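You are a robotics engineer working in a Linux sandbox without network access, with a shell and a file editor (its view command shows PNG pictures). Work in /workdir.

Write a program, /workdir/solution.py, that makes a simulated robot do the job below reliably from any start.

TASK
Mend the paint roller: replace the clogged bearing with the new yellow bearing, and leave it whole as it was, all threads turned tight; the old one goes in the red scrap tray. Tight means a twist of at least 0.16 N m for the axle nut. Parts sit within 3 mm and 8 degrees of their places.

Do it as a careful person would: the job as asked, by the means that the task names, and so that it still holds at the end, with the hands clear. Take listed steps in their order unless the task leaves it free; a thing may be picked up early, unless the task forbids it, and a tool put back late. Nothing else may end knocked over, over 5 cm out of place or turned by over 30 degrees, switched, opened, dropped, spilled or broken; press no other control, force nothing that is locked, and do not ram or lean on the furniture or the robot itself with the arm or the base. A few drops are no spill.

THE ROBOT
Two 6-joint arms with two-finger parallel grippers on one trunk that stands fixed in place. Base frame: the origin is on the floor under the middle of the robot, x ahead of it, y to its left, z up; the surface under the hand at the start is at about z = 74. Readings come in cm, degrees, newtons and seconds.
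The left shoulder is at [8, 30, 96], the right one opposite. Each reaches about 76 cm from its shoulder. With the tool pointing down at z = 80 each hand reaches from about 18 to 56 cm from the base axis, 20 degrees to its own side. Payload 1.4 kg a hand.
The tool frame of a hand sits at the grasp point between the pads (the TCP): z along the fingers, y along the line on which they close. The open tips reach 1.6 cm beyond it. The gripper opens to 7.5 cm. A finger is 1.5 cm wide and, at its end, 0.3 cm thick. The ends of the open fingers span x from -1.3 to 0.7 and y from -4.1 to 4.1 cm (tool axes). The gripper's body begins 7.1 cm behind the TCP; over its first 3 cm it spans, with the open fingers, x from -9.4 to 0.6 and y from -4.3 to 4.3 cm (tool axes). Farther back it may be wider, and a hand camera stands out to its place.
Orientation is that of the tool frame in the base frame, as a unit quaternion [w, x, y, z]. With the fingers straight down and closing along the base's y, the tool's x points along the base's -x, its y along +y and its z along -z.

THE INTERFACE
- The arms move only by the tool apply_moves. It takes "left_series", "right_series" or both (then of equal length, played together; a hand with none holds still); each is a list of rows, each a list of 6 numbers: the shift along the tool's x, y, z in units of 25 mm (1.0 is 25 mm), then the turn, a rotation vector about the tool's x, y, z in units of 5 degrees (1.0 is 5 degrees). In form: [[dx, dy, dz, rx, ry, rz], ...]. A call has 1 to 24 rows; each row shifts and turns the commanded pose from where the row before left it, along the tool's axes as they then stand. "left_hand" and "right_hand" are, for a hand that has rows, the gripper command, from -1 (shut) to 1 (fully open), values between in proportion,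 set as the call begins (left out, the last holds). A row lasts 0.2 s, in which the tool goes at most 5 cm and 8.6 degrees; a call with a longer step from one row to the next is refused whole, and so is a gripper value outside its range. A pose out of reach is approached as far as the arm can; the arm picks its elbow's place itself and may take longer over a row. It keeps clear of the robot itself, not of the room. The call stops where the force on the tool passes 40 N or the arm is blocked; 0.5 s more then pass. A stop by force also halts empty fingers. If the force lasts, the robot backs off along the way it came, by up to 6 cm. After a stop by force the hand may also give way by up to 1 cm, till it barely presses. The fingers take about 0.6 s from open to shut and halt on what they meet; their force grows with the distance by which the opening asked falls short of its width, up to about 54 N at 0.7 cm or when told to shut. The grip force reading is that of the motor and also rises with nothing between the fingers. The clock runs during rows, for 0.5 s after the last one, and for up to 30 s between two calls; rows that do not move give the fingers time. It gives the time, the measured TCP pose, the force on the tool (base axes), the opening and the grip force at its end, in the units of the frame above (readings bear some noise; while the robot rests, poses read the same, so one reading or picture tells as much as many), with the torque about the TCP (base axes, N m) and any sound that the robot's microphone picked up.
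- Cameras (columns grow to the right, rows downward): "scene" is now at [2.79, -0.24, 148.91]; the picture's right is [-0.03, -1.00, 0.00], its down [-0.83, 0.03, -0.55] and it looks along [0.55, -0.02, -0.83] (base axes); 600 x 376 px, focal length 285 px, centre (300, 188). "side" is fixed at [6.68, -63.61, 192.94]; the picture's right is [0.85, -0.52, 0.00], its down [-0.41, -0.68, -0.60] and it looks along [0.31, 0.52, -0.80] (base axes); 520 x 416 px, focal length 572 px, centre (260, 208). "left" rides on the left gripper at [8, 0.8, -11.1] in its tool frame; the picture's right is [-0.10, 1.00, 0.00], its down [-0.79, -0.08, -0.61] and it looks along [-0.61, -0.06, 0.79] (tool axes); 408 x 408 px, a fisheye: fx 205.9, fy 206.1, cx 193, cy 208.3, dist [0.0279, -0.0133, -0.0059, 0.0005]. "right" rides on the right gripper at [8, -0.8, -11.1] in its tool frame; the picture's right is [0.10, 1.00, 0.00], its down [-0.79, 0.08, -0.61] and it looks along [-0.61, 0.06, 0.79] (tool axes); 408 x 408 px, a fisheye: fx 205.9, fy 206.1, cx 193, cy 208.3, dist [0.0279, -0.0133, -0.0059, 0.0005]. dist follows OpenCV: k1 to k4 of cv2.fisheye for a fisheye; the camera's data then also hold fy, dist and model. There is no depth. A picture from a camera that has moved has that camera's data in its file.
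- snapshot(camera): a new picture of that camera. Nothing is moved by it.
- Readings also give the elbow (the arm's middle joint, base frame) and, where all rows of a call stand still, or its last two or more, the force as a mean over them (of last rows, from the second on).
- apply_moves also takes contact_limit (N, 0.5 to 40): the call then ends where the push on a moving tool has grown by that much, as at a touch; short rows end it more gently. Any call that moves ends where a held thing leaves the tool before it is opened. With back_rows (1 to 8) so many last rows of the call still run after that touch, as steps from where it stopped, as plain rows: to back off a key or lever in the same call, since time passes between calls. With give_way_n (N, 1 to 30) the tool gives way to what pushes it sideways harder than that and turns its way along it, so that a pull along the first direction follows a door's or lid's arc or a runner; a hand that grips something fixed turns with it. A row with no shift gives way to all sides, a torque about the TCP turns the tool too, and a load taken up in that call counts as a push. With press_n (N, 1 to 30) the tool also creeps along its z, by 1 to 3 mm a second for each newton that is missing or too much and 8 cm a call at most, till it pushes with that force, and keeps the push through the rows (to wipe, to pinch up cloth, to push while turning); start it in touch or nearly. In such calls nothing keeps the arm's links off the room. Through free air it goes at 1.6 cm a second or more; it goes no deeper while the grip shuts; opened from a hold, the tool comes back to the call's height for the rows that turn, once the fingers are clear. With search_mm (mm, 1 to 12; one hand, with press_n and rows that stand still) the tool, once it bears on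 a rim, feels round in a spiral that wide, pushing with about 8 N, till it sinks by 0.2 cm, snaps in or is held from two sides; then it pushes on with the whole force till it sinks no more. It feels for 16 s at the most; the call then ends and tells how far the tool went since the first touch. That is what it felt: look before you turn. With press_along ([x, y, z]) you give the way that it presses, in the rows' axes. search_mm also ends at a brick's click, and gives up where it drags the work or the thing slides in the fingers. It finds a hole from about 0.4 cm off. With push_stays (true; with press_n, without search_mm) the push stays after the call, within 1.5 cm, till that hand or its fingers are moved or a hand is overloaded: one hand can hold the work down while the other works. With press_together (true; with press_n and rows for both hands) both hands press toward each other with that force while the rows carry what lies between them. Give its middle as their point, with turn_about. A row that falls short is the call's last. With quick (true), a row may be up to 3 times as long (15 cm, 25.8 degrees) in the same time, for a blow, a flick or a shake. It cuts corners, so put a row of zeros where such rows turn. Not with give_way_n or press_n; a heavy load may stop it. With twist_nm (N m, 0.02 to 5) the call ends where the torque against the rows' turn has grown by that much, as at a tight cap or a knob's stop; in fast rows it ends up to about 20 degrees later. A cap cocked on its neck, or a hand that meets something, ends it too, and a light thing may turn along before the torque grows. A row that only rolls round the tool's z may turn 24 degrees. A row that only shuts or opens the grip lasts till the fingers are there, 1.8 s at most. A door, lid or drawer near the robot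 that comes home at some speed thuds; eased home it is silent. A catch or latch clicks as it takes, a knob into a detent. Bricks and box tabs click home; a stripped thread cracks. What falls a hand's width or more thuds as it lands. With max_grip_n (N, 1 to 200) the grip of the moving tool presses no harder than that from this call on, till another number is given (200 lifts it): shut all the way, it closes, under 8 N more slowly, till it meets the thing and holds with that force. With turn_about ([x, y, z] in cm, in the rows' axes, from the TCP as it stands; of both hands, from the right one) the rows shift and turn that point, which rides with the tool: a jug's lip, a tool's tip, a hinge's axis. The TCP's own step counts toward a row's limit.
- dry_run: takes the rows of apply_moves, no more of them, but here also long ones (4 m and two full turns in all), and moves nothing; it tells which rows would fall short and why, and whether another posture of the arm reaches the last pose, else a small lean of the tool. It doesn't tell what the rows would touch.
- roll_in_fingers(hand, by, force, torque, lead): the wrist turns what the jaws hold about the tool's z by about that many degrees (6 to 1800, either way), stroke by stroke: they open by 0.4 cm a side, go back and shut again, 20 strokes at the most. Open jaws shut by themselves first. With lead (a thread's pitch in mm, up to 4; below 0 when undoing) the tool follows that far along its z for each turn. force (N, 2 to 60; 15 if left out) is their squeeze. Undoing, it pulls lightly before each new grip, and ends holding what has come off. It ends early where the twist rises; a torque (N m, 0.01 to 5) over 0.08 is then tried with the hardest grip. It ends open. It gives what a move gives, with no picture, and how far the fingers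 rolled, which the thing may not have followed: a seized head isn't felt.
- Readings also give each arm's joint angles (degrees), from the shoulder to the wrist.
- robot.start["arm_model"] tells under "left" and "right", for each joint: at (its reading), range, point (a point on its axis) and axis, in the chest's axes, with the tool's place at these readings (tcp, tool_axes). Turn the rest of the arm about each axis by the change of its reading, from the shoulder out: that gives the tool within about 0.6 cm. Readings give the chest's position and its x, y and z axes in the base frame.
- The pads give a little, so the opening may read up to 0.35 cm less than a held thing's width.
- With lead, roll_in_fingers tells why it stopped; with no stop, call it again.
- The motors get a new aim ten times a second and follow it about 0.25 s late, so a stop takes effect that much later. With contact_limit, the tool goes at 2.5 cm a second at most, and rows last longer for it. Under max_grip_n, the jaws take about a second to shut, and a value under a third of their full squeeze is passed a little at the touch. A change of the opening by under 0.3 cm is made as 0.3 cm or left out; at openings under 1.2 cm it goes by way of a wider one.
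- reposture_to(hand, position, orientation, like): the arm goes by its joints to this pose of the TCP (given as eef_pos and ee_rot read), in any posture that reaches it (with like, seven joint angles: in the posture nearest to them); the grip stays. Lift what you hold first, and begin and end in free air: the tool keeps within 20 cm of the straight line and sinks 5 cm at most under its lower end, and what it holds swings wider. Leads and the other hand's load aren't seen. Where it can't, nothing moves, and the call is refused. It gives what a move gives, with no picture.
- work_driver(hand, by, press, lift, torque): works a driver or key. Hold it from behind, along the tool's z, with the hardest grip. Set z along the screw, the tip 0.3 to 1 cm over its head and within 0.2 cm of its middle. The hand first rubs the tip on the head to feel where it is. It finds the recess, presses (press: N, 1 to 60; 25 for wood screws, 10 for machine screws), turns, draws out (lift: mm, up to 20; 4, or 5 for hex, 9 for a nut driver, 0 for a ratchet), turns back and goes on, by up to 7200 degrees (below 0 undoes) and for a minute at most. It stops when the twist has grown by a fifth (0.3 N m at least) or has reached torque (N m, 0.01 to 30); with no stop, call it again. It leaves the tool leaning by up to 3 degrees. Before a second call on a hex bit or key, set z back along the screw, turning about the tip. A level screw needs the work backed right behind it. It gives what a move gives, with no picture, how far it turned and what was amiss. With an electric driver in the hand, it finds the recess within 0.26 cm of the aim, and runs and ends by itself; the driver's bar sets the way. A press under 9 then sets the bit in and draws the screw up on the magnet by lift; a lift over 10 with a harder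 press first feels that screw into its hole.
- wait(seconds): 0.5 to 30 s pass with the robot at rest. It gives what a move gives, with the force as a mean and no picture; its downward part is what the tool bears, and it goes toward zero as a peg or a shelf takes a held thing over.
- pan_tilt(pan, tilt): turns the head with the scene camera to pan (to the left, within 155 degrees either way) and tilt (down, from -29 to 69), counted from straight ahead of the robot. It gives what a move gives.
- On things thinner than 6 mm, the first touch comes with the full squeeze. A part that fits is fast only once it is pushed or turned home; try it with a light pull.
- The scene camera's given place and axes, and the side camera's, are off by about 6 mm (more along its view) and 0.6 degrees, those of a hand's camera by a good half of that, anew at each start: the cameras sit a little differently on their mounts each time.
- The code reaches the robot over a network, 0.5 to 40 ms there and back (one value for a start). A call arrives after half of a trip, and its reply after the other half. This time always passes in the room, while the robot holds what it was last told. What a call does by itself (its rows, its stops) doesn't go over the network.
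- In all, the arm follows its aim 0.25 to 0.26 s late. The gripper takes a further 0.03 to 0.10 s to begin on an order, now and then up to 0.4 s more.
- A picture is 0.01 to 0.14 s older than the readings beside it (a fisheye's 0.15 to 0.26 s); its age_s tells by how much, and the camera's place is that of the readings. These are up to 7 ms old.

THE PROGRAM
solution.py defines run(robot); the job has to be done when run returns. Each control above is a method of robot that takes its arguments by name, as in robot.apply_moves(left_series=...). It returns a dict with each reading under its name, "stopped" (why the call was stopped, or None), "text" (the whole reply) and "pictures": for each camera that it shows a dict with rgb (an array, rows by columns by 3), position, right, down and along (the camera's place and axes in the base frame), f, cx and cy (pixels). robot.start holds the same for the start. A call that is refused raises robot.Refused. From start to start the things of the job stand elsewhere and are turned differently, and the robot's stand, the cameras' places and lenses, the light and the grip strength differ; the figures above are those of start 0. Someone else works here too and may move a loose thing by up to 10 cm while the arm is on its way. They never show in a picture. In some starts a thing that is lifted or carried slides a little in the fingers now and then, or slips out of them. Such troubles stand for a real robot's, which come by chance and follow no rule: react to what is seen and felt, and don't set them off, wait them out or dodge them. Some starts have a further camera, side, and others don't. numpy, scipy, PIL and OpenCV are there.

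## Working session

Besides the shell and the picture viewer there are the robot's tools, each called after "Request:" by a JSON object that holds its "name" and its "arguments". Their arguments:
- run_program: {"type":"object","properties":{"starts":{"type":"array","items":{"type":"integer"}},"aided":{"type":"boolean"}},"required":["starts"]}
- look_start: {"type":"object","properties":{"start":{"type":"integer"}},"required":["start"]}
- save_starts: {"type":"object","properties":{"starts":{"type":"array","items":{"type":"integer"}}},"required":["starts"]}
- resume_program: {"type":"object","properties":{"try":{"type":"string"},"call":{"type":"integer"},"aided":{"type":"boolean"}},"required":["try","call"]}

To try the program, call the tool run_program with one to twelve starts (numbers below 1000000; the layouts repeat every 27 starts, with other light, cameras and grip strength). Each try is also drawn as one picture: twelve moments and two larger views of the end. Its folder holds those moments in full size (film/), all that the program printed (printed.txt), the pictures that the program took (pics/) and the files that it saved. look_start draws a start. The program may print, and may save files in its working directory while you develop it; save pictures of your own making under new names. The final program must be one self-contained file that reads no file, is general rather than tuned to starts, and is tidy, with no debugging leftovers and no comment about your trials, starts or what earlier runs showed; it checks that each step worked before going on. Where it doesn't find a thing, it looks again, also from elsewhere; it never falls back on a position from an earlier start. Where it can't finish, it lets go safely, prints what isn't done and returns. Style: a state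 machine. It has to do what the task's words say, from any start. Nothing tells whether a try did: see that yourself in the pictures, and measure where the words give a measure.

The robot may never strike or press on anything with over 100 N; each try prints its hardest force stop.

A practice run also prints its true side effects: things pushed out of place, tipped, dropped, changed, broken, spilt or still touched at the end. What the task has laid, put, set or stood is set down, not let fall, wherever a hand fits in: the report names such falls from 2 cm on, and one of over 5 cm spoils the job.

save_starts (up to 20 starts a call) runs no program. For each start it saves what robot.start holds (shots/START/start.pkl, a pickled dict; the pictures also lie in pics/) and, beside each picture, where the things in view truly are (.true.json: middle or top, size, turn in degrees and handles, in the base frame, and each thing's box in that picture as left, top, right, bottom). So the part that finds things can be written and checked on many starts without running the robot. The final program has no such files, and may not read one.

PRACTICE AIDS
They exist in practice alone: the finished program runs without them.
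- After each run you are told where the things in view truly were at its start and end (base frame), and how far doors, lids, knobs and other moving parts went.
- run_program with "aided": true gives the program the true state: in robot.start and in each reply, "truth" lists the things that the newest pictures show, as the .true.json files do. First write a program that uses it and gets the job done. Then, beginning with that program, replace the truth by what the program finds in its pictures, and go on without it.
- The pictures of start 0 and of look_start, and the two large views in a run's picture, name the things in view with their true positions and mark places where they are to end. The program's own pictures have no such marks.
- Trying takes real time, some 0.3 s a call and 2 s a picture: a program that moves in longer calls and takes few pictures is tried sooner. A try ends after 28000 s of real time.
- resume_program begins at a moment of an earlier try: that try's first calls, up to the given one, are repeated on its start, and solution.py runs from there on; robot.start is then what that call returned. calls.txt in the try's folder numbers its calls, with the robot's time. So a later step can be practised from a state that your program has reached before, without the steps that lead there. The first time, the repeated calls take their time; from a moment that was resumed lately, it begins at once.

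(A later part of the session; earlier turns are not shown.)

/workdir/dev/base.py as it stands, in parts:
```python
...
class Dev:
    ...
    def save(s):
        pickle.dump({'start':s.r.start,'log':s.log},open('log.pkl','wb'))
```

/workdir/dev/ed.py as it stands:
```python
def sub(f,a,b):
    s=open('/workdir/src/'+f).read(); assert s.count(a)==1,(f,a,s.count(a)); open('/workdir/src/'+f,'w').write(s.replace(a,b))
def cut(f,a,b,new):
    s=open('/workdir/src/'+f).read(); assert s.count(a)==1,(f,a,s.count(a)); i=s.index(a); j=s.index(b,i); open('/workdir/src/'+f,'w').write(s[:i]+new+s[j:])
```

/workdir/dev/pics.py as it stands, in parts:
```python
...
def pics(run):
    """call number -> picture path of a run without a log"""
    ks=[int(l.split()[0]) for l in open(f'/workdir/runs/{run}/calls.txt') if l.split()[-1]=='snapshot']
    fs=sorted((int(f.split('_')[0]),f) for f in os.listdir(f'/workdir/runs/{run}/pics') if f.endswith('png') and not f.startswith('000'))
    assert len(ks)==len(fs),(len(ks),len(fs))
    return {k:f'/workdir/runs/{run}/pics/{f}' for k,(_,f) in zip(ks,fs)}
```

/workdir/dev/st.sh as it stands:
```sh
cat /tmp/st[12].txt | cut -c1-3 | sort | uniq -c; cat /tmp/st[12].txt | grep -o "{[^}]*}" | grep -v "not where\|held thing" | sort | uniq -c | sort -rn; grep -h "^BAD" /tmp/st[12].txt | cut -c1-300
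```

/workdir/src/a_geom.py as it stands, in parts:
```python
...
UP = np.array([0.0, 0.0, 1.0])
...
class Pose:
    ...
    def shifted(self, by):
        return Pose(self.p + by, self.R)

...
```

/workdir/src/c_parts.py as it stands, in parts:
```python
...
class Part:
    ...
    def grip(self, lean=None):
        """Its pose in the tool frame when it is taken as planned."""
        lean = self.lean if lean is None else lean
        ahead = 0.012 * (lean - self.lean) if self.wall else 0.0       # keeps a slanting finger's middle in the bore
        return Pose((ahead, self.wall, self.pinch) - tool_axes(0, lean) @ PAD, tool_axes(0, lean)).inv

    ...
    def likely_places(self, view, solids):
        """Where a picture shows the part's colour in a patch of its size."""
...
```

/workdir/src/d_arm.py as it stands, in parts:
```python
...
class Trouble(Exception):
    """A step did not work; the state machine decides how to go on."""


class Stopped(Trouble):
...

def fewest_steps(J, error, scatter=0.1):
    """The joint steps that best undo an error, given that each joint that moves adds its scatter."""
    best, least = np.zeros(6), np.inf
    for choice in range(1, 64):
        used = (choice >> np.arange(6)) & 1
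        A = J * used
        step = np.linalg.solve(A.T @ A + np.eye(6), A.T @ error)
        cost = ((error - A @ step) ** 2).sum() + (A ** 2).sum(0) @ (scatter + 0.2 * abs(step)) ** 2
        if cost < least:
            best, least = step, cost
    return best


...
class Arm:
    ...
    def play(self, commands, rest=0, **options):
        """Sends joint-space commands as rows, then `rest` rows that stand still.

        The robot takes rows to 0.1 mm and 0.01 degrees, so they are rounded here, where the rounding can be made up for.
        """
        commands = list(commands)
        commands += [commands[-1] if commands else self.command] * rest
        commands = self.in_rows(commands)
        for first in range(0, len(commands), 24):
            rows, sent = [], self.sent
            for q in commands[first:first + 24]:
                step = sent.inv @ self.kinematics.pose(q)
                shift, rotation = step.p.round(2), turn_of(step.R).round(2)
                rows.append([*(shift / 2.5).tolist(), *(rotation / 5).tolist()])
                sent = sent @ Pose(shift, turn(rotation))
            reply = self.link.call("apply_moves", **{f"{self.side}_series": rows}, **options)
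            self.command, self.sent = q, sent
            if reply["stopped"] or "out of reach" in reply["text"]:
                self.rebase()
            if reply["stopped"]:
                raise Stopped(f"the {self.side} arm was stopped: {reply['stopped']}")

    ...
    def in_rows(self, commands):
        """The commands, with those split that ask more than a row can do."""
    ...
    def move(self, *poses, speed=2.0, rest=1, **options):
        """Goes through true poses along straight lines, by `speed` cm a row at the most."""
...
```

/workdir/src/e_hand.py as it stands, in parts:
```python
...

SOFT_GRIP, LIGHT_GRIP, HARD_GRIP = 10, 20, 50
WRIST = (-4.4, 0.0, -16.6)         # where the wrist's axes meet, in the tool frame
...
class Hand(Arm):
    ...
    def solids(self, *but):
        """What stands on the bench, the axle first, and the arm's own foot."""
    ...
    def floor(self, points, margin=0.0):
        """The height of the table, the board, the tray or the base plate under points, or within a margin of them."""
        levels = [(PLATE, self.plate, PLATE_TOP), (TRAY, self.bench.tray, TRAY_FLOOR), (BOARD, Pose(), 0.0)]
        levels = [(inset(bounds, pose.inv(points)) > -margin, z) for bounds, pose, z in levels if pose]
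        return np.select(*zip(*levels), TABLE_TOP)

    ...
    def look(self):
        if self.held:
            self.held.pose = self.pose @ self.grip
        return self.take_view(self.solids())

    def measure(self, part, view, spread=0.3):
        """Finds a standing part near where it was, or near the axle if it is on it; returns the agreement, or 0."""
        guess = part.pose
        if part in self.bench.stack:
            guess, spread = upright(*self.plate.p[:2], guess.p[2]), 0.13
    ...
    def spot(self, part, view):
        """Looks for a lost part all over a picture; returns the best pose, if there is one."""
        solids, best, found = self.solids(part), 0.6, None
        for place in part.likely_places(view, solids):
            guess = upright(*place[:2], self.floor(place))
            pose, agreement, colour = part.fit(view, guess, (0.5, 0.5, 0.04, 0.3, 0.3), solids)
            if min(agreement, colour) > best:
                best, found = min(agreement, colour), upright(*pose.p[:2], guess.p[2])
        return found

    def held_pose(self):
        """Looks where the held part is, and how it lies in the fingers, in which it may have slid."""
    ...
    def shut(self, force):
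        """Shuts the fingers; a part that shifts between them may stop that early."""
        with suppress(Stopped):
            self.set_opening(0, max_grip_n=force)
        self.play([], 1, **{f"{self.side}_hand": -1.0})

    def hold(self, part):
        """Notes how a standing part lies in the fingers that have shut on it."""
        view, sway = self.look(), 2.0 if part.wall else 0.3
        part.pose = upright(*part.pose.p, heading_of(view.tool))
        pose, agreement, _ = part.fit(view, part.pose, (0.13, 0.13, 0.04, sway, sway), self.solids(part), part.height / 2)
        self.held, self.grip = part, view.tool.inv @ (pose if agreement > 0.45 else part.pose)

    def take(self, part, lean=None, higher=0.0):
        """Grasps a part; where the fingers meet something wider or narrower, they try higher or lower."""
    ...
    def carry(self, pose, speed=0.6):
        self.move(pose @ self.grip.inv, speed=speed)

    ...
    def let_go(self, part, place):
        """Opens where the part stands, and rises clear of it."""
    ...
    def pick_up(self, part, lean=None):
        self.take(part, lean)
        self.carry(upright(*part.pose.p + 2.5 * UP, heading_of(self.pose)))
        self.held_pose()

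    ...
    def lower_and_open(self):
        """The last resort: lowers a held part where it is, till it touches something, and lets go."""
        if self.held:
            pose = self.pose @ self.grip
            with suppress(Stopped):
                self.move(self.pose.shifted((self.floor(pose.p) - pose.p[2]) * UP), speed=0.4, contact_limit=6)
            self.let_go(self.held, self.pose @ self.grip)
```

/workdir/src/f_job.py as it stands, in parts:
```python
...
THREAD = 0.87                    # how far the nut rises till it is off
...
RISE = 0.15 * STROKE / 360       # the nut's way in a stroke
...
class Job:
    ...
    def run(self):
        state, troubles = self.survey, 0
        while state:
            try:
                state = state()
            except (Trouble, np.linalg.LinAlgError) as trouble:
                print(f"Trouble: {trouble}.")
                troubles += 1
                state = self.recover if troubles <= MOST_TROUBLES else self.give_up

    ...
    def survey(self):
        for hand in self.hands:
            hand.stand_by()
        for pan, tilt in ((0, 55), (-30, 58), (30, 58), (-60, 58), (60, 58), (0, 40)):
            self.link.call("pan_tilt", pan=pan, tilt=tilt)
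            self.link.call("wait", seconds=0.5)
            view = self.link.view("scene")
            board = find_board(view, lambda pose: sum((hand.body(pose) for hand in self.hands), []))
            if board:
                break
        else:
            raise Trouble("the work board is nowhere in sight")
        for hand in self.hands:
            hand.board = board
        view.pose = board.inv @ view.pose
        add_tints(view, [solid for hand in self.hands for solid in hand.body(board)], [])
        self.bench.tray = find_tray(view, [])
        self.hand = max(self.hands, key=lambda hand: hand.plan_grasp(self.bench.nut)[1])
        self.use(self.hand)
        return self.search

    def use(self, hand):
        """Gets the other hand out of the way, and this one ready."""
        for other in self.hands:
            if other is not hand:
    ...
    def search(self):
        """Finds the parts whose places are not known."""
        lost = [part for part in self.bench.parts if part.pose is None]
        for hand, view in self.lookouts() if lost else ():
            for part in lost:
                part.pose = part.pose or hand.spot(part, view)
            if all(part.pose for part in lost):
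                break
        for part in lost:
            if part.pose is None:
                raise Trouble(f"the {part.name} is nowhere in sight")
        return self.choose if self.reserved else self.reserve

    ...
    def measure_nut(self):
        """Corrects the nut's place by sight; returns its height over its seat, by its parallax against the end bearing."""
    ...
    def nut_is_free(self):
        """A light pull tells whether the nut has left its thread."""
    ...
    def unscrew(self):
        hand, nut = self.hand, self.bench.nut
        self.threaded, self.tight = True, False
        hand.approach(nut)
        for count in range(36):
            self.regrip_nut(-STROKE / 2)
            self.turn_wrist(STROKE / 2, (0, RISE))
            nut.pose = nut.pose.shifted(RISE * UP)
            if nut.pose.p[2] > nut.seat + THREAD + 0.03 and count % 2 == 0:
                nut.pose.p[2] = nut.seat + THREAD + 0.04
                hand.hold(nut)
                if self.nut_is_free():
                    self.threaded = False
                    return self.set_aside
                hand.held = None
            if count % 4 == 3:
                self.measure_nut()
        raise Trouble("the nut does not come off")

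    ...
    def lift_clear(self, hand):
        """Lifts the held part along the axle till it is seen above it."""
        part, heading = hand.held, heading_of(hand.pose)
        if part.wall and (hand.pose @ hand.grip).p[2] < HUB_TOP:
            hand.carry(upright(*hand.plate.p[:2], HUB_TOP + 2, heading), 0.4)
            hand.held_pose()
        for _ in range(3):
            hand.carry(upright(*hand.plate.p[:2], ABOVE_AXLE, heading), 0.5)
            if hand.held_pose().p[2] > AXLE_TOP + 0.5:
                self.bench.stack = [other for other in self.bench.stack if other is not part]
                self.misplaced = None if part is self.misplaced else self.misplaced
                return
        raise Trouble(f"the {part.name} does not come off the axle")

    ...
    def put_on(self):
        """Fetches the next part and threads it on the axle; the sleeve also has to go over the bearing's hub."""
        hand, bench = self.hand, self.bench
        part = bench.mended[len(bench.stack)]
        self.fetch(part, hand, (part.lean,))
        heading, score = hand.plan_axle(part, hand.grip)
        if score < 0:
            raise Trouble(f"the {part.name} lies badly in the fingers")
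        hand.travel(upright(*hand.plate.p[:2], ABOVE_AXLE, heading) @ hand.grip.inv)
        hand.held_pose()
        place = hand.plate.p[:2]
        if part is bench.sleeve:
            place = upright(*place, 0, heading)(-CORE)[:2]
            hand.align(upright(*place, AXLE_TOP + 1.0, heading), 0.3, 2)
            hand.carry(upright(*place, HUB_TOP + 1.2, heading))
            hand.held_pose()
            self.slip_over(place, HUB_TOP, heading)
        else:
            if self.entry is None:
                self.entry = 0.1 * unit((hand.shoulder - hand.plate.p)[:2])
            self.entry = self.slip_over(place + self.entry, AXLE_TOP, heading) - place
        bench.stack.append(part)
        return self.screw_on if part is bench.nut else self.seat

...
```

```bash
cd /workdir; cat dev/pics.py; for d in 045_start409 047_start415 047_start424 047_start419; do echo $d $(ls runs/$d/pics | grep -c png) $(wc -l < runs/$d/calls.txt) $(grep -n reposture runs/$d/calls.txt | cut -d: -f2 | cut -d' ' -f1 | tr '\n' ' '); done; for r in 035_start50:566 035_start50:1026 043_start241:568 044_start322:476; do d=${r%:*}; n=${r#*:}; echo == $r; grep -B4 -A6 "^\[$n\] Trouble" runs/$d/out.txt | cut -c1-150; done
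```

```text
import os,re
def pics(run):
    """call number -> picture path of a run without a log"""
    ks=[int(l.split()[0]) for l in open(f'/workdir/runs/{run}/calls.txt') if l.split()[-1]=='snapshot']
    fs=sorted((int(f.split('_')[0]),f) for f in os.listdir(f'/workdir/runs/{run}/pics') if f.endswith('png') and not f.startswith('000'))
    assert len(ks)==len(fs),(len(ks),len(fs))
    return {k:f'/workdir/runs/{run}/pics/{f}' for k,(_,f) in zip(ks,fs)}
045_start409 124 825 765
047_start415 131 861 321 329
047_start424 136 832 269 736
047_start419 210 1202 214 369 373 375 377 379 381 383 385 387 389 391 393 395 397 399 401 405 407 409 411 413 415 417 419 421 423 425 427 429 431 433 437 439 441 443 445 447 449 451 453 455 457 459 461 463 465 469 471 473 475 477 479 481 483 485 487 489 491 493 495 497 501 503 505 507 509 511 513 515 517 519 521 523 525 527 529 533 535 537 539 541 543 545 547 549 551 553 555 557 560 562 566 568 570 572 574 576 578 580 582 584 586 588 590 597
== 035_start50:566
[563]     after carry part [  1.51 -11.83   2.04] lag [-0.2 -0.9 -1.1  0.7 -0.  -0.2] F [-3.9, 1.2, -2.6] T [-0.01, -0.07, 0.01] w 2.45 16.5
[565]      fit nut [  1.52 -11.82   2.11] tilt 0.7 moved [-0.    0.    0.01] agree 1.00 col 0.89 | err [-0.07  0.08  0.06] tilt 1 foot 2.1
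[565]  travel [-0.16  0.1  18.77]
[566] STOPPED stopped in row 7 (left hand): the held thing left the tool; the commanded pose is now the measured one
[566] Trouble: the left arm was stopped: stopped in row 7 (left hand): the held thing left the tool; the commanded pose is now the measured one.
[567]    TRUE clogged bearing [ -4.  -23.    0.8] tilt 0 foot 0.0 | believed [ -4.01 -22.89   0.  ]
[567]    TRUE new bearing [0.  0.  3.8] tilt 0 foot 3.0 | believed [-0.03  0.01  3.  ]
[567]    TRUE sleeve [ 0.  -0.1  8.4] tilt 0 foot 3.5 | believed [-0.07 -0.05  3.5 ]
[567]    TRUE end bearing [ 0.   0.  13.6] tilt 0 foot 13.0 | believed [-0.03  0.03 12.9 ]
[567]    TRUE nut [ -0.5 -12.1   1.2] tilt 90 foot -0.5 | believed [  1.52 -11.82   2.11]
[567] recover
== 035_start50:1026
[1021]     = approach True
[1023]     after shut tcp [-3.42 11.08  1.16] lag [-0.   0.1 -0.2  0.4 -0.1  0.2] F [1.5, -0.2, 3.8] T [-0.06, 0.12, 0.0] w 2.31 16.4
[1025]      fit nut [-3.07 10.96 -0.89] tilt 0.0 moved [ 0.11 -0.1   0.01] agree 0.36 col 0.79 | err [ 0.43 -0.04 -0.34] tilt 50 foot -1.6
[1026] STOPPED stopped in row 4 (left hand): the held thing left the tool; the commanded pose is now the measured one
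[1026] Trouble: the left arm was stopped: stopped in row 4 (left hand): the held thing left the tool; the commanded pose is now the measured one.
[1027]    TRUE clogged bearing [ -4.  -23.    0.8] tilt 0 foot 0.0 | believed [ -3.99 -22.91   0.  ]
[1027]    TRUE new bearing [0.  0.  3.8] tilt 0 foot 3.0 | believed [-0.03  0.01  3.  ]
[1027]    TRUE sleeve [ 0.  -0.1  8.4] tilt 0 foot 3.5 | believed [-0.07 -0.05  3.5 ]
[1027]    TRUE end bearing [ 0.   0.  13.6] tilt 2 foot 12.9 | believed [ 0.02  0.06 12.9 ]
[1027]    TRUE nut [-3.6 11.2  0.7] tilt 82 foot -1.1 | believed [-3.18 11.05 -0.9 ]
[1027] recover
== 043_start241:568
[562]     = approach True
[564]     after shut tcp [-5.06 -7.94  2.35] lag [-0.  -0.1  0.1 -0.2 -0.   0. ] F [-2.4, 1.3, -0.5] T [0.0, -0.04, -0.04] w 4.25 16.7
[566]      fit end bearing [-4.8  -7.97  0.01] tilt 0.0 moved [ 0.21 -0.02  0.01] agree 0.13 col 0.61 | err [-0.6   0.83  0.06] tilt 0 foot 0.0
[567] STOPPED stopped in row 3 (left hand): the held thing left the tool; the commanded pose is now the measured one
[568] Trouble: the left arm was stopped: stopped in row 3 (left hand): the held thing left the tool; the commanded pose is now the measured one.
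[569]    TRUE clogged bearing [ -4.  -15.    0.8] tilt 0 foot 0.0 | believed [ -4.12 -14.9    0.  ]
[569]    TRUE new bearing [0.  0.  3.8] tilt 0 foot 3.0 | believed [-0.08 -0.    3.  ]
[569]    TRUE sleeve [ 0.  -0.1  8.4] tilt 0 foot 3.5 | believed [-0.1  -0.11  3.5 ]
[569]    TRUE end bearing [-4.3 -9.   0.5] tilt 0 foot 0.0 | believed [-5.01 -7.96  0.  ]
[569]    TRUE nut [  2.2 -13.    0.7] tilt 0 foot 0.0 | believed [  2.22 -13.04   0.  ]
[569] recover
== 044_start322:476
[464]   align [-0.1  -0.02 15.55] 0.06 3
[470]       settle 6 calls [0.02 0.11 0.19] -> [ 0.   -0.03 -0.03] 0.8 deg
[472]      fit end bearing [-0.16 -0.1  15.63] tilt 0.5 moved [-0.01  0.    0.01] agree 0.96 col 0.95 | err [-0.16  0.11  0.08] tilt 0 foot 15.5
[475] STOPPED stopped in row 1 (left hand): the held thing left the tool; the commanded pose is now the measured one
[476] Trouble: the left arm was stopped: stopped in row 1 (left hand): the held thing left the tool; the commanded pose is now the measured one.
[477]    TRUE clogged bearing [ -3.9 -16.2   0.8] tilt 0 foot 0.0 | believed [ -3.93 -16.04   0.  ]
[477]    TRUE new bearing [0.  0.  3.8] tilt 0 foot 3.0 | believed [ 0.04 -0.    3.  ]
[477]    TRUE sleeve [ 0.  -0.1  8.4] tilt 0 foot 3.5 | believed [-0.1  -0.04  3.5 ]
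[477]    TRUE end bearing [ 0.   0.  13.4] tilt 0 foot 12.9 | believed [-0.16 -0.1  15.63]
[477]    TRUE nut [ 4.9 13.2 -0.2] tilt 0 foot -0.9 | believed [ 4.84 12.9  -0.9 ]
[477] recover
```

```bash
cd /workdir; cat > /tmp/m.py <<'E'
exec(open('/workdir/dev/pics.py').read())
from PIL import Image, ImageDraw
rows=[]
for run,c in (('047_start415',321),('047_start424',269),('045_start409',765)):
    P=pics(run); ks=sorted(P); i=max(j for j,k in enumerate(ks) if k<c)
    ims=[]
    for k in ks[i:i+4]:
        im=Image.open(P[k]).convert('RGB').resize((408,408)); ImageDraw.Draw(im).text((5,5),f'{run} {k}',fill=(255,255,0)); ims.append(im)
    rows.append(ims)
W=Image.new('RGB',(408*4,408*3))
for r,ims in enumerate(rows):
    for c,im in enumerate(ims): W.paste(im,(408*c,408*r))
W.save('/tmp/slips.png')
E
python3 /tmp/m.py
```

```text
(no output)
```

View /tmp/slips.png

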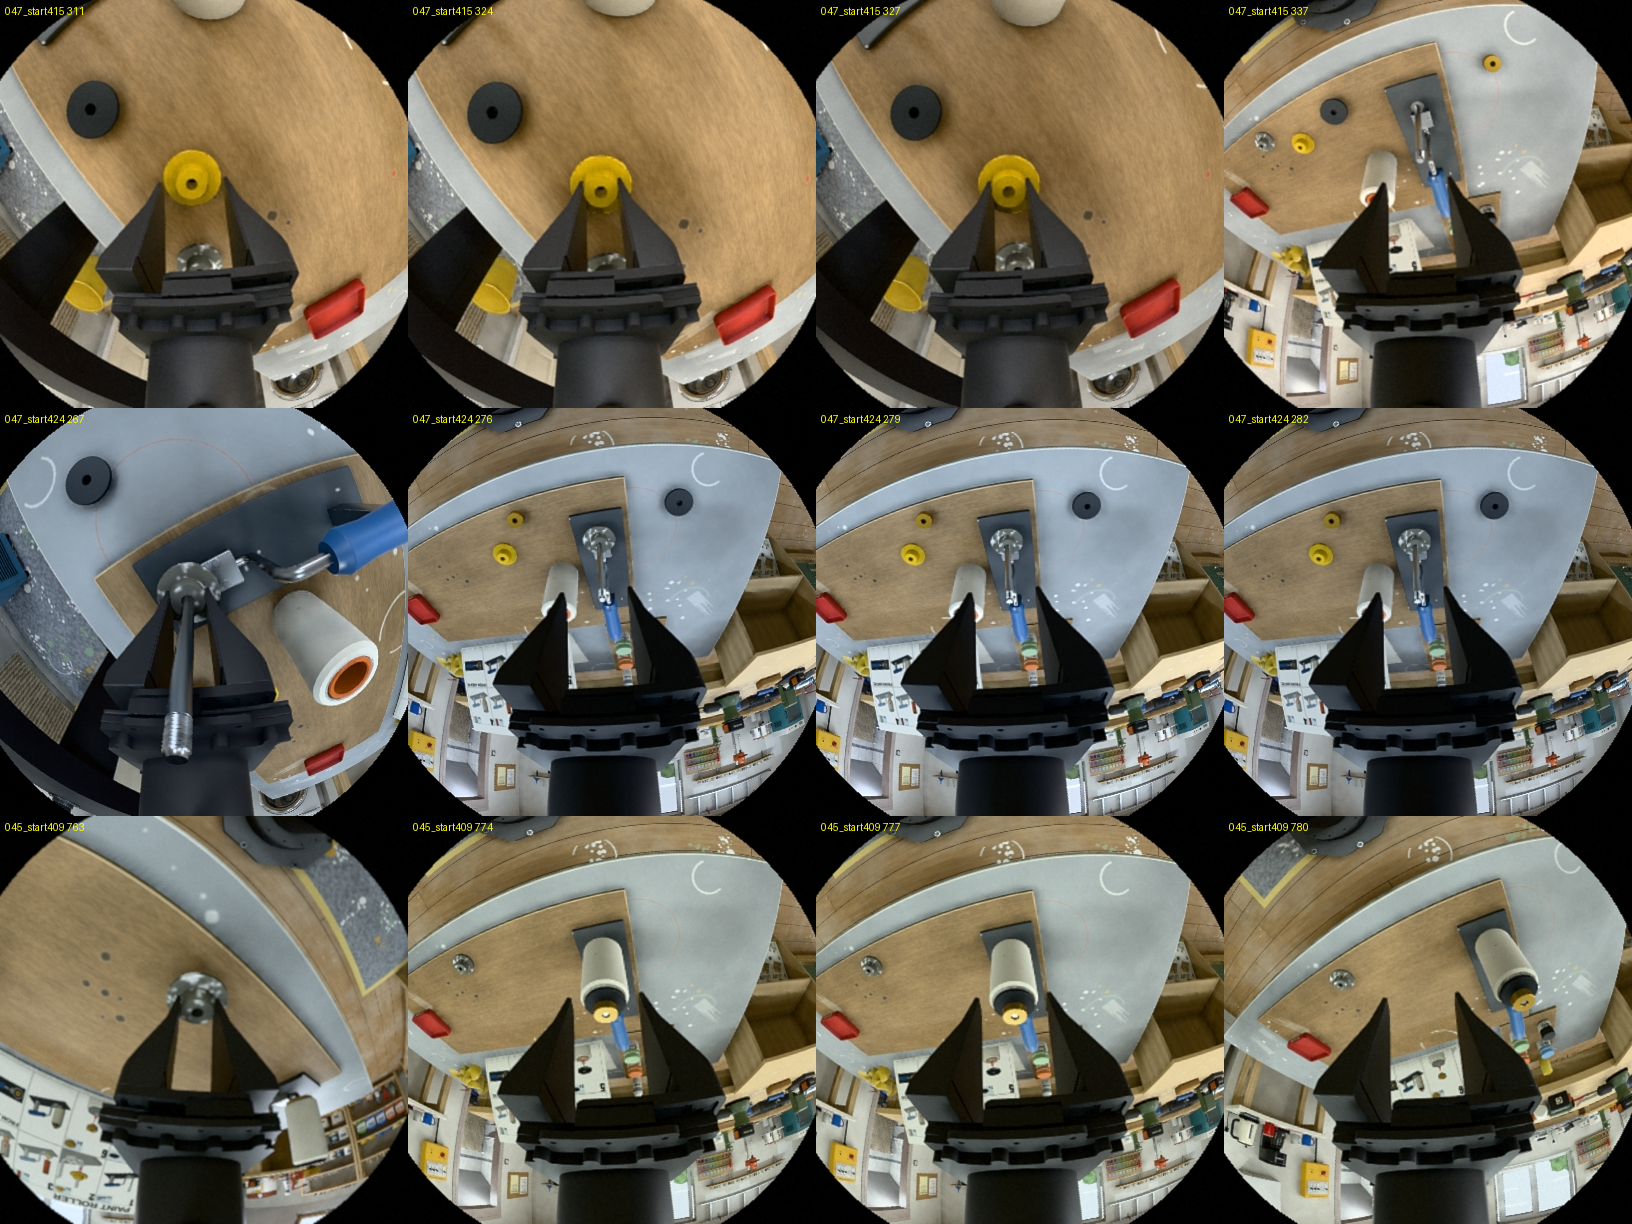

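```bash
cd /workdir; for r in 021 02[2-9] 03[0-6] 043 044; do for d in $(ls -d runs/${r}_* 2>/dev/null | head -1); do echo "$d: $(grep -h -o 'higher=[^)]*)' $d/solution.py | tr '\n' ' ') $(grep -h -o 'Part("end bearing".*' $d/solution.py | cut -c1-110)"; done; done; cat dev/harness.py | head -80
```

```text
runs/021_start10:  Part("end bearing", ((1.25, 0, 0.55), (2.35, 0.55, 1.1)), 0.47, black, 12.9, 1.13, 4.7, 10, 20),
runs/022_start0:  Part("end bearing", ((1.25, 0, 0.55), (2.35, 0.55, 1.1)), 0.47, black, 12.9, 1.13, 4.7, 10, 20),
runs/030_start23: higher=0.0) higher=0.0) higher=0.2 if part is self.bench.end_bearing else 0.0)  Part("end bearing", ((1.25, 0, 0.6), (2.31, 0.6, 1.1)), 0.44, black, 12.9, 1.07, 4.5, 10),
runs/043_start201: higher=0.0) higher=0.0) higher=0.2 if part is self.bench.end_bearing else 0.0)  Part("end bearing", ((1.25, 0, 0.6), (2.31, 0.6, 1.1)), 0.44, black, 12.9, 1.07, 4.42, 10),
runs/044_start245: higher=0.0) higher=0.0) higher=0.2 if part is self.bench.end_bearing else 0.0)  Part("end bearing", ((1.25, 0, 0.6), (2.31, 0.6, 1.1)), 0.44, black, 12.9, 1.07, 4.42, 10),

# ---- dev harness
import pickle, time, traceback, builtins, functools
np.set_printoptions(precision=2, suppress=True, linewidth=220)
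LOG=[]; DEV={'truth':[],'B':None,'n':0,'depth':0}
_out=open('out.txt','w')
def print(*a,**k): builtins.print(f"[{DEV['n']}]",*a,**k,file=_out,flush=True)
def pexc(): print(traceback.format_exc())
_call=Link.call
def _logged(self,name,**k):
    r=_call(self,name,**k); DEV['n']+=1; LOG.append(('call',name,k,r))
    if name=='snapshot': DEV['truth']=r.get('truth',[])
    if r.get('stopped'): print('STOPPED',r['stopped'])
    for l in r.get('text','').split('\n'):
        if 'sound' in l.lower() or 'heard' in l.lower(): print('SOUND',l)
    return r
Link.call=_logged
_look=Arm.take_view
def _look2(self,*a,**k):
    v=_look(self,*a,**k)
    parts={p.name:(p.pose.p.copy(),p.pose.R.copy()) for p in self.bench.parts if p.pose is not None}
    LOG.append(('look',self.side,dict(pose=(v.pose.p,v.pose.R),tool=(v.tool.p,v.tool.R),agree=v.agreement,width=self.width,state=self.state.copy(),n=DEV['n'],parts=parts,held=self.held and self.held.name),None))
    if v.agreement<0.6: print('   low board agreement',round(v.agreement,2))
    return v
Arm.take_view=_look2
NAMES={'nut':'axle nut','end bearing':'black end','sleeve':'sleeve','core':'core','clogged bearing':'clogged','new bearing':'new yellow'}
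def true_of(part):
    for t in DEV['truth']:
        if NAMES[part.name] in t['name'] and 'centre' in t: return DEV['B'].inv(t['centre']),t['tilt'],t['foot_top_z'][0]-74.9
_fit=Part.fit
def _fit2(self,view,guess,*a,**k):
    r=_fit(self,view,guess,*a,**k); t=true_of(self) if DEV['B'] else None
    c=r[0]((0,0,self.height/2))
    print('     fit',self.name,r[0].p,'tilt %.1f'%angle_between(r[0].R[:,2],UP),'moved',r[0].p-guess.p,'agree %.2f col %.2f'%r[1:3],*(('| err',c-t[0],'tilt',t[1],'foot %.1f'%t[2]) if t else ()))
    return r
Part.fit=_fit2
def trace(cls,*names):
    for name in names:
        def wrap(f,name=name):
            @functools.wraps(f)
            def g(self,*a,**k):
                print(' '*DEV['depth']+name,*[x.name if isinstance(x,Part) else x.p if isinstance(x,Pose) else x.side if isinstance(x,Arm) else x for x in a])
                DEV['depth']+=1
                try: return f(self,*a,**k)
                finally: DEV['depth']-=1
            return g
        if hasattr(cls,name): setattr(cls,name,wrap(getattr(cls,name)))
def after(cls,*names):
    for name in names:
        def wrap(f,name=name):
            def g(self,*a,**k):
                r=f(self,*a,**k); show(self if isinstance(self,Arm) else self.hand,'    after '+name); return r
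            return g
        if hasattr(cls,name): setattr(cls,name,wrap(getattr(cls,name)))
def true_board(start):
    T={t['name']:t for t in start['truth']}; b=T['roller work board']; R=turn([0,0,b['yaw']+90])
    return Pose(np.r_[b['centre'][:2],74.9]+R@[-9,26,0],R)
def show(a,tag=''):
    p=a.pose@a.grip if a.held else a.pose; print(tag,'part' if a.held else 'tcp',p.p,'lag',(a.command-a.read_joints()).round(1),'F',a.reading('wrist_force'),'T',a.reading('ft_torque'),'w',a.width,a.reading('finger_force'))
def devsave(robot): pickle.dump({'start':robot.start,'log':LOG},open('log.pkl','wb'))
trace(Job,'survey','search','recover','fetch','locate_tray','unscrew','take_off','set_aside','inspect','give_up','seat','put_on','slip_over','screw_on','tighten','centre_sleeve','scrap','finish')
trace(Hand,'press','calibrate','park','approach','set_down','let_go','align','travel')
after(Hand,'shut','carry','tap'); after(Job,'turn_wrist','nut_is_free')
def result(cls,*names):
    for name in names:
        def wrap(f,name=name):
            def g(self,*a,**k):
                r=f(self,*a,**k); print('    =',name,np.round(r,2) if isinstance(r,(float,np.ndarray)) else r); return r
            return g
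        setattr(cls,name,wrap(getattr(cls,name)))
result(Hand,'approach','tap'); result(Job,'measure_nut','tray_is_there','seen_on_axle','slip_over')
_fin=Job.finish
def _fin2(self):
    r=_fin(self)
    if DEV['B']:
        self.link.call('pan_tilt',pan=0,tilt=55); self.link.view('scene'); truth_line(self)
        for t in DEV['truth']:
            if 'frame' in t['name'] or 'core' in t['name'] or 'tray' in t['name']: print('   TRUE',t['name'],DEV['B'].inv(t['centre']))
    return r
Job.finish=_fin2
```

```bash
cd /workdir; for d in runs/044_start30[0-5] runs/048_start41[59]; do echo == $d; awk '/take_off/{c++} c==1' $d/out.txt | grep -A3 "after shut" | head -5 | cut -c1-170; done
```

```text
== runs/044_start300
[243]     after shut tcp [-0.21  0.16 15.29] lag [-0.1  0.   0.4 -0.4  0.3  0. ] F [-1.5, -0.3, -0.3] T [0.01, 0.03, 0.0] w 4.25 16.5
[245]      fit end bearing [-0.01  0.08 12.88] tilt 0.2 moved [ 0.04  0.08 -0.02] agree 0.63 col 1.00 | err [-0.01  0.08  0.03] tilt 0 foot 12.9
[245] set_aside
[246]     after carry part [-0.11 -0.04 16.51] lag [-0.3 -0.1 -1.5  1.2  0.4 -0.1] F [-1.7, -0.2, -2.8] T [-0.03, -0.07, 0.0] w 4.25 16.2
== runs/044_start304
[220]     after shut tcp [-0.3  -0.06 15.3 ] lag [ 0.   0.1 -0.1  0.2 -0.2  0.1] F [2.3, -0.1, 0.2] T [0.03, 0.03, 0.04] w 4.28 18.6
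[222]      fit end bearing [-0.11 -0.19 12.87] tilt 0.3 moved [-0.03 -0.06 -0.03] agree 0.88 col 0.94 | err [-0.01  0.01 -0.08] tilt 0 foot 12.9
[222] set_aside
[223]     after carry part [-0.03 -0.02 16.53] lag [-0.1 -1.  -0.7  0.6 -0.3 -0.4] F [-1.5, -1.0, -1.8] T [0.0, -0.05, 0.01] w 4.28 18.5
== runs/044_start305
[234]     after shut tcp [-0.24  0.13 15.27] lag [ 0.1  0.  -0.1 -0.   0.   0. ] F [0.5, -0.3, -0.1] T [0.0, 0.03, 0.03] w 4.26 17.8
[236]      fit end bearing [-0.12  0.05 12.87] tilt 0.3 moved [-0.01  0.02 -0.03] agree 0.78 col 1.00 | err [-0.11  0.05  0.02] tilt 0 foot 12.9
[236] set_aside
[237]     after carry part [ 0.06 -0.05 16.52] lag [ 0.1 -1.3 -0.3  0.5 -0.2 -0.1] F [-0.2, -0.2, -2.2] T [0.02, -0.09, -0.05] w 4.26 17.2
== runs/048_start415
[200]     after shut tcp [-0.25  0.12 15.22] lag [ 0.1 -0.5 -0.1  0.3  0.1  0.1] F [3.9, -1.0, 1.3] T [-0.01, 0.01, 0.04] w 4.26 16.9
[202]      fit end bearing [-0.14 -0.03 12.87] tilt 0.2 moved [-0.04 -0.02 -0.03] agree 0.88 col 1.00 | err [-0.04  0.07 -0.08] tilt 0 foot 12.9
[202] set_aside
[203]     after carry part [-0.07 -0.04 16.48] lag [ 0.  -0.9 -0.9  0.9  0.3 -0.2] F [0.4, -0.1, -2.6] T [-0.01, -0.06, 0.05] w 4.26 16.4
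== runs/048_start419
[220]     after shut tcp [-0.17  0.12 15.26] lag [ 0.1 -0.1 -0.3  0.4  0.1 -0.1] F [-2.4, -0.4, 0.7] T [-0.02, -0.05, -0.02] w 4.26 16.1
[222]      fit end bearing [-0.05  0.   12.87] tilt 0.3 moved [-0.01 -0.01 -0.03] agree 0.80 col 1.00 | err [-0.05  0.   -0.08] tilt 0 foot 12.9
[222] set_aside
[223]     after carry part [-0.06 -0.02 16.5 ] lag [-0.1 -1.  -0.7  0.4 -0.  -0.2] F [-0.8, 0.3, -2.7] T [-0.02, -0.07, -0.04] w 4.26 17.4
```

```bash
cd /workdir; ls -d runs/02[0-9]_* | tr '\n' ' '; echo; for d in runs/02[1-9]_*; do [ -f $d/out.txt ] || continue; echo "== $d $(grep -h -o 'higher=0.2' $d/solution.py | head -1) $(grep -h -o 'Part("end bearing".*' $d/solution.py | cut -c68-110)"; awk '/take_off/{c++} c==1' $d/out.txt | grep "after shut" | head -3 | cut -c1-170; done 2>/dev/null | head -90
```

```text
runs/020_start10 runs/021_start10 runs/022_start0 runs/022_start12 runs/022_start2 runs/023_start1 runs/023_start11 runs/023_start13 runs/023_start14 runs/023_start15 runs/023_start3 runs/023_start4 runs/023_start5 runs/023_start6 runs/023_start7 runs/023_start8 runs/023_start9 runs/024_start1 runs/025_start1 runs/026_start16 runs/026_start17 runs/026_start18 runs/026_start19 runs/026_start20 runs/026_start21 runs/026_start22 runs/026_start23 runs/026_start24 runs/026_start25 runs/026_start26 runs/026_start39 runs/027_start16 runs/027_start17 runs/027_start18 runs/027_start19 runs/027_start20 runs/027_start21 runs/027_start22 runs/027_start23 runs/027_start24 runs/027_start25 runs/027_start26 runs/027_start39 runs/028_start23 runs/029_start23 
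== runs/021_start10  ck, 12.9, 1.13, 4.7, 10, 20),
[190]     after shut_on tcp [-0.25  0.02 15.17] lag [-0.   0.4 -0.3  0.1  0.   0. ] F [1.7, 0.0, 0.7] T [-0.03, 0.0, 0.01] w 4.52 16.7
== runs/022_start0  ck, 12.9, 1.13, 4.7, 10, 20),
[191]     after shut_on tcp [-0.2   0.05 15.16] lag [ 0.  -0.6 -0.   0.  -0.  -0.1] F [0.5, -0.5, 0.8] T [0.02, 0.02, -0.03] w 4.52 15.6
== runs/022_start12  ck, 12.9, 1.13, 4.7, 10, 20),
== runs/022_start2  ck, 12.9, 1.13, 4.7, 10, 20),
[236]     after shut_on tcp [-0.22  0.02 15.29] lag [-0.  -0.  -0.  -0.3 -0.   0.1] F [-5.3, 1.9, -0.1] T [-0.1, -0.06, 0.0] w 4.26 16.4
[254]     after shut_on tcp [-0.23 -0.09 15.12] lag [-0.1  0.  -0.1  0.1 -0.2 -0. ] F [-1.5, 0.6, 0.8] T [-0.01, -0.02, -0.01] w 4.26 16.4
== runs/023_start1  , 12.9, 1.13, 4.6, 10, 0.07),
[209]     after shut_on tcp [-0.29 -0.1  15.19] lag [ 0.1  0.   0.  -0.   0.2 -0.1] F [2.1, 0.0, 0.8] T [0.01, 0.03, 0.03] w 4.56 17.4
== runs/023_start11  , 12.9, 1.13, 4.6, 10, 0.07),
== runs/023_start13  , 12.9, 1.13, 4.6, 10, 0.07),
[203]     after shut_on tcp [ 0.1  -0.28 15.33] lag [-0.   0.1  0.6 -0.5  0.1  0. ] F [1.9, 1.3, 1.3] T [-0.02, 0.07, 0.01] w 4.36 16.5
== runs/023_start14  , 12.9, 1.13, 4.6, 10, 0.07),
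[198]     after shut_on tcp [-0.23  0.06 15.12] lag [-0.2  0.5  0.2 -0.3  0.2 -0.1] F [-2.9, 0.8, 0.1] T [-0.01, -0.01, 0.03] w 4.51 16.4
== runs/023_start15  , 12.9, 1.13, 4.6, 10, 0.07),
[189]     after shut_on tcp [-0.32  0.04 15.15] lag [-0.1  0.  -0.4  0.5  0.  -0.2] F [-1.2, 0.2, -0.2] T [0.0, -0.01, 0.01] w 4.51 16.6
== runs/023_start3  , 12.9, 1.13, 4.6, 10, 0.07),
[194]     after shut_on tcp [-0.32  0.01 15.12] lag [-0.1  0.3  0.  -0.4 -0.1 -0. ] F [2.4, 0.0, 1.8] T [0.01, 0.03, 0.0] w 4.34 16.9
== runs/023_start4  , 12.9, 1.13, 4.6, 10, 0.07),
[215]     after shut_on tcp [-0.22 -0.07 15.25] lag [ 0.   0.  -0.2 -0.2 -0.2 -0.1] F [-0.5, -0.2, 0.2] T [-0.01, 0.02, -0.01] w 4.55 16.3
== runs/023_start5  , 12.9, 1.13, 4.6, 10, 0.07),
[193]     after shut_on tcp [-0.15  0.   15.22] lag [-0.1 -0.2 -0.1  0.3 -0.1 -0.1] F [0.6, -1.5, -0.5] T [0.0, 0.0, 0.01] w 4.51 19.3
== runs/023_start6  , 12.9, 1.13, 4.6, 10, 0.07),
[179]     after shut_on tcp [-0.26 -0.06 15.16] lag [ 0.   0.1 -0.1  0.1  0.   0. ] F [0.9, -0.3, 0.8] T [0.06, 0.05, 0.07] w 4.59 16.1
== runs/023_start7  , 12.9, 1.13, 4.6, 10, 0.07),
[196]     after shut_on tcp [-0.28  0.1  15.07] lag [-0.1  0.5  0.2 -0.3  0.2 -0.1] F [-1.5, -0.9, 0.9] T [0.02, -0.02, 0.02] w 4.54 19.4
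== runs/023_start8  , 12.9, 1.13, 4.6, 10, 0.07),
[185]     after shut_on tcp [-0.3  -0.01 15.14] lag [ 0.   0.1 -0.2  0.3  0.2  0.1] F [1.5, 0.4, 0.6] T [0.02, -0.02, 0.04] w 4.62 16.5
== runs/023_start9  , 12.9, 1.13, 4.6, 10, 0.07),
[188]     after shut_on tcp [-0.42  0.02 15.11] lag [-0.   0.3 -0.1 -0.   0.2 -0. ] F [-1.9, 0.4, -0.3] T [-0.02, 0.0, 0.05] w 4.58 18.2
== runs/024_start1  , 12.9, 1.13, 4.6, 10, 0.07),
== runs/025_start1  , 12.9, 1.13, 4.6, 10, 0.07),
== runs/026_start16 higher=0.2 , 12.9, 1.07, 4.5, 10),
== runs/026_start17 higher=0.2 , 12.9, 1.07, 4.5, 10),
== runs/026_start18 higher=0.2 , 12.9, 1.07, 4.5, 10),
== runs/026_start19 higher=0.2 , 12.9, 1.07, 4.5, 10),
== runs/026_start20 higher=0.2 , 12.9, 1.07, 4.5, 10),
== runs/026_start21 higher=0.2 , 12.9, 1.07, 4.5, 10),
== runs/026_start22 higher=0.2 , 12.9, 1.07, 4.5, 10),
== runs/026_start23 higher=0.2 , 12.9, 1.07, 4.5, 10),
== runs/026_start24 higher=0.2 , 12.9, 1.07, 4.5, 10),
== runs/026_start25 higher=0.2 , 12.9, 1.07, 4.5, 10),
== runs/026_start26 higher=0.2 , 12.9, 1.07, 4.5, 10),
== runs/026_start39 higher=0.2 , 12.9, 1.07, 4.5, 10),
== runs/027_start16 higher=0.2 , 12.9, 1.07, 4.5, 10),
[264]     after shut tcp [-0.28  0.1  15.26] lag [ 0.  -0.2  0.5 -0.6 -0.1 -0.1] F [0.2, -1.2, 0.1] T [0.06, -0.03, 0.0] w 4.25 17.0
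== runs/027_start17 higher=0.2 , 12.9, 1.07, 4.5, 10),
[215]     after shut tcp [-0.53  0.03 15.37] lag [-0.2  0.2 -0.1 -0.4 -0.1 -0. ] F [0.4, -0.7, 0.2] T [-0.01, 0.03, -0.03] w 4.24 16.4
== runs/027_start18 higher=0.2 , 12.9, 1.07, 4.5, 10),
[219]     after shut tcp [-0.27  0.1  15.39] lag [-0.   0.   0.1  0.   0.1 -0.1] F [1.6, -1.4, 1.6] T [-0.01, 0.02, 0.0] w 4.61 16.7
== runs/027_start19 higher=0.2 , 12.9, 1.07, 4.5, 10),
[225]     after shut tcp [-0.35  0.06 15.34] lag [-0.1 -0.2 -0.1 -0.   0.2 -0.2] F [0.9, -0.8, 0.3] T [0.03, 0.02, -0.03] w 4.24 18.3
== runs/027_start20 higher=0.2 , 12.9, 1.07, 4.5, 10),
[209]     after shut tcp [-0.33  0.04 15.16] lag [-0.1 -0.  -0.1 -0.   0.   0. ] F [-0.3, 0.2, -0.4] T [-0.03, -0.01, 0.01] w 4.55 16.4
== runs/027_start21 higher=0.2 , 12.9, 1.07, 4.5, 10),
[215]     after shut tcp [-0.51  0.03 15.24] lag [-0.1  0.  -0.3  0.1  0.2  0.1] F [5.0, -1.9, 1.4] T [-0.05, 0.01, -0.01] w 4.26 16.4
== runs/027_start22 higher=0.2 , 12.9, 1.07, 4.5, 10),
[196]     after shut tcp [-0.78 -0.04 15.35] lag [ 0.1  0.1  0.1 -1.1  0.  -0.1] F [-1.6, -0.3, 0.9] T [-0.02, 0.08, 0.03] w 4.26 17.0
[212]     after shut tcp [-0.17 -0.01 15.35] lag [ 0.1 -0.3 -0.1  0.3 -0.1  0.2] F [1.0, 0.2, 0.1] T [0.03, -0.02, 0.03] w 4.26 15.8
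== runs/027_start23 higher=0.2 , 12.9, 1.07, 4.5, 10),
[223]     after shut tcp [-0.3   0.25 15.51] lag [-0.1  0.1 -0.1  0.  -0.1 -0. ] F [1.5, -0.9, -0.3] T [-0.02, 0.01, 0.03] w 1.44 0.2
[239]     after shut tcp [-0.33  0.1  15.16] lag [-0.1 -0.  -0.3 -0.5 -0.   0. ] F [0.3, -0.5, -0.1] T [-0.05, 0.04, -0.01] w 4.25 16.3
== runs/027_start24 higher=0.2 , 12.9, 1.07, 4.5, 10),
[242]     after shut tcp [-0.43 -0.   15.25] lag [ 0.1  0.  -0.3  0.4  0.1 -0. ] F [1.3, -0.2, 0.2] T [-0.04, 0.0, -0.02] w 4.6 16.8
== runs/027_start25 higher=0.2 , 12.9, 1.07, 4.5, 10),
[198]     after shut tcp [-0.16  0.08 15.22] lag [-0.2 -0.8  0.5 -0.2  0.2 -0.1] F [1.2, -1.4, -0.4] T [0.0, -0.06, 0.02] w 4.26 15.8
== runs/027_start26 higher=0.2 , 12.9, 1.07, 4.5, 10),
[231]     after shut tcp [-0.35  0.06 15.36] lag [-0.2  0.1 -0.5  0.1 -0.1 -0.2] F [-2.8, 0.0, -0.4] T [-0.01, -0.08, -0.02] w 4.26 16.5
== runs/027_start39 higher=0.2 , 12.9, 1.07, 4.5, 10),
[219]     after shut tcp [-0.27 -0.23 15.43] lag [-0.1  0.1 -0.3 -0.2 -0.1 -0.1] F [2.7, 0.9, 0.1] T [-0.05, 0.03, -0.01] w 4.37 16.1
== runs/028_start23 higher=0.2 , 12.9, 1.07, 4.5, 10),
== runs/029_start23 higher=0.2 , 12.9, 1.07, 4.5, 10),
```

```bash
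cd /workdir; cat > /tmp/e.py <<'E'
exec(open('/workdir/dev/ed.py').read())
# play: split anew after a rebase
sub('d_arm.py','''        commands = self.in_rows(commands)
        for first in range(0, len(commands), 24):
            rows, sent = [], self.sent
            for q in commands[first:first + 24]:
''','''        while commands:
            commands = self.in_rows(commands)
            batch, commands, rows, sent = commands[:24], commands[24:], [], self.sent
            for q in batch:
''')
# grips
sub('e_hand.py','SOFT_GRIP, LIGHT_GRIP, HARD_GRIP = 10, 20, 50','CARRYING_GRIP, SOFT_GRIP, LIGHT_GRIP, HARD_GRIP = 5, 10, 20, 50')
sub('e_hand.py','''    def hold(self, part):
''','''    def ease(self):
        """A small part needs little grip in free air, and a firm one would shoot it away if it slipped."""
        if not self.held.wall:
            self.shut(CARRYING_GRIP)

    def hold(self, part):
''')
sub('e_hand.py','''        self.take(part, lean)
        self.carry(''','''        self.take(part, lean)
        self.ease()
        self.carry(''')
sub('f_job.py','''                self.misplaced = None if part is self.misplaced else self.misplaced
                return
''','''                self.misplaced = None if part is self.misplaced else self.misplaced
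                return hand.ease()
''')
sub('f_job.py','''ABOVE_AXLE, heading) @ hand.grip.inv)
        hand.held_pose()
''','''ABOVE_AXLE, heading) @ hand.grip.inv)
        hand.shut(LIGHT_GRIP)
        hand.held_pose()
''')
sub('f_job.py','higher=0.2 if part is self.bench.end_bearing','higher=0.1 if part is self.bench.end_bearing')
# spot
sub('e_hand.py','''        solids, best, found = self.solids(part), 0.6, None
        for place in part.likely_places(view, solids):
''','''        solids, best, found = self.solids(part), 0.6, None
        others = [other for other in self.bench.parts if other.pose and other is not part]
        for place in part.likely_places(view, solids):
            if any(np.linalg.norm((other.pose.p - place)[:2]) < other.radius for other in others):
                continue
''')
# lower_and_open
cut('e_hand.py','''        if self.held:
            pose = self.pose @ self.grip
''','''            self.let_go(self.held, self.pose @ self.grip)''','''        if self.held:
            for _ in range(8):
                before = (self.pose @ self.grip).p
                with suppress(Stopped):
                    self.move(self.pose.shifted((self.floor(before) - before[2]) * UP), speed=0.4, contact_limit=12)
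                if (self.pose @ self.grip).p[2] > before[2] - 0.2:
                    break
''')
# search
sub('f_job.py','''                break
        for part in lost:
            if part.pose is None:
                raise Trouble(f"the {part.name} is nowhere in sight")
''','''                break
        self.use(self.hand)
        for part in lost:
            if part.pose is None:
                raise Lost(f"the {part.name} is nowhere in sight")
''')
sub('d_arm.py','''    """A step did not work; the state machine decides how to go on."""
''','''    """A step did not work; the state machine decides how to go on."""
    weight = 1
''')
sub('d_arm.py','''def fewest_steps(''','''class Lost(Trouble):
    """A part has been looked for from everywhere."""
    weight = 4


def fewest_steps(''')
sub('f_job.py','troubles += 1','troubles += getattr(trouble, "weight", 1)')
# unscrew
cut('f_job.py','''            nut.pose = nut.pose.shifted(RISE * UP)
''','''        raise Trouble("the nut does not come off")''','''            nut.pose.p[2] = min(nut.pose.p[2] + RISE, nut.seat + THREAD + 0.04)
            if count % 4 == 3:
                self.measure_nut()
            if nut.pose.p[2] > nut.seat + THREAD - 0.1:
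                hand.hold(nut)
                if self.nut_is_free():
                    self.threaded = False
                    return self.set_aside
                hand.held = None
''')
E
python3 /tmp/e.py; grep -n "class Pose" -A32 src/a_geom.py; grep -n "def upright" -A5 src/a_geom.py; for d in runs/044_start30* runs/048*; do echo "$d $(awk '/unscrew/{c=1} /set_aside/{c=0} c' $d/out.txt | grep '= measure_nut\|nut_is_free\|after shut' | awk '{if($3=="shut")n++; else if($3=="measure_nut") printf "m%d:%s ",n,$4; else printf "T%d ",n}')"; done
```

```text
34:class Pose:
35-    """A place p and axes R; `a @ b` chains two poses, `a(points)` maps points."""
36-
37-    def __init__(self, p=(0, 0, 0), R=np.eye(3)):
38-        self.p, self.R = np.array(p, float), np.array(R, float)
39-
40-    def __matmul__(self, other):
41-        return Pose(self(other.p), self.R @ other.R)
42-
43-    def __call__(self, points):
44-        return np.asarray(points, float) @ self.R.T + self.p
45-
46-    @property
47-    def inv(self):
48-        return Pose(-self.R.T @ self.p, self.R.T)
49-
50-    def shifted(self, by):
51-        return Pose(self.p + by, self.R)
52-
53-    def nudged(self, step):
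54-        """Shifted by step[:3] and turned about its own place by step[3:], in the outer axes."""
55-        return Pose(self.p + step[:3], turn(step[3:]) @ self.R)
56-
57-    def step_to(self, other):
58-        return np.r_[other.p - self.p, turn_of(other.R @ self.R.T)]
59-
60-
61-def upright(x, y, z, heading=0.0):
62-    return Pose((x, y, z), turn([0, 0, heading]))
63-
64-
65-def tool_axes(heading, lean=0.0):
66-    """Fingers down, the camera behind them as seen along `heading`; `lean` points them ahead."""
61:def upright(x, y, z, heading=0.0):
62-    return Pose((x, y, z), turn([0, 0, heading]))
63-
64-
65-def tool_axes(heading, lean=0.0):
66-    """Fingers down, the camera behind them as seen along `heading`; `lean` points them ahead."""
runs/044_start300 m4:0.42 m8:0.44 m12:0.64 m16:0.76 T17 
runs/044_start304 m4:0.15 m8:0.37 m12:0.58 m16:0.96 T17 
runs/044_start305 m4:0.22 m8:0.42 m12:0.64 m16:0.74 T19 
runs/044_start308 m4:0.44 m8:0.43 m12:0.64 m16:0.8 T17 
runs/048_start409 m4:0.22 m8:0.42 m12:0.65 m16:0.88 T17 
runs/048_start415 m4:0.18 m8:0.41 m12:0.61 m16:0.8 T17 
runs/048_start419 m4:0.21 m8:0.41 m12:0.64 m16:0.79 T17 
runs/048_start420 m4:0.2 m8:0.42 m12:0.64 m16:1.07 
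```

```bash
cd /workdir; nproc; cat dev/lib.py | head -8; (timeout 560 python3 dev/mock.py stress 1000 1040 > /tmp/st1.txt 2>&1 &) ; timeout 560 python3 dev/mock.py stress 1040 1080 > /tmp/st2.txt 2>&1; sleep 5; bash dev/st.sh; head -3 /tmp/st1.txt | cut -c1-300
```

```text
2
import sys,pickle,glob,json
for f in sorted(glob.glob('/workdir/src/*.py')): exec(open(f).read())
from PIL import Image, ImageDraw
np.set_printoptions(precision=2, suppress=True, linewidth=220)
def load(run):
    d=glob.glob(f'/workdir/runs/{run}*')[0]; return pickle.load(open(d+'/log.pkl','rb'))
def looks(L):
    out=[]; pic=None
      1 BAD
     71 OK 
     13 {left hand cannot get at new bearing.}
      1 {Not done: new bearing is not on axle; sleeve is not on the}
BAD 218 1020 ['move_sle'] left 250 calls 23s l:nut>5,13 l:end>-3,13 l:sle>4,-11 l:clo>-4,-23 {left hand cannot get at new bearing.} {left hand cannot get at new bearing.} {left hand cannot get at new bearing.} {left hand cannot get at new bearing.} {left hand cannot get at new bearing.} {left hand c
OK  30 1000 ['move_nut'] left 504 calls 14s l:nut>5,13 l:end>-3,13 l:sle>4,-10 l:clo>-4,-25 MOVED nut 9.9,13.6 {nut is not where it was.} r:clo>8,-52 DONE | 0.4 3.0 3.5 12.9 14.0
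OK  23 1001 ['move_new'] left 526 calls 18s l:nut>5,13 l:end>-3,13 l:sle>-4,-10 l:clo>-4,-25 MOVED new 8.8,-19.4 {new bearing is not where it was.} l:new>2,18 r:clo>8,-52 DONE | 0.4 3.0 3.5 12.9 14.0
OK  203 1002 ['move_sle'] left 521 calls 16s l:nut>5,13 l:end>-3,13 l:sle>9,-8 l:clo>-4,-22 MOVED sle 11.8,-17.1 {sleeve is not where it was.} l:sle>5,-12 r:clo>8,-52 DONE | 0.4 3.0 3.5 12.9 14.0
```

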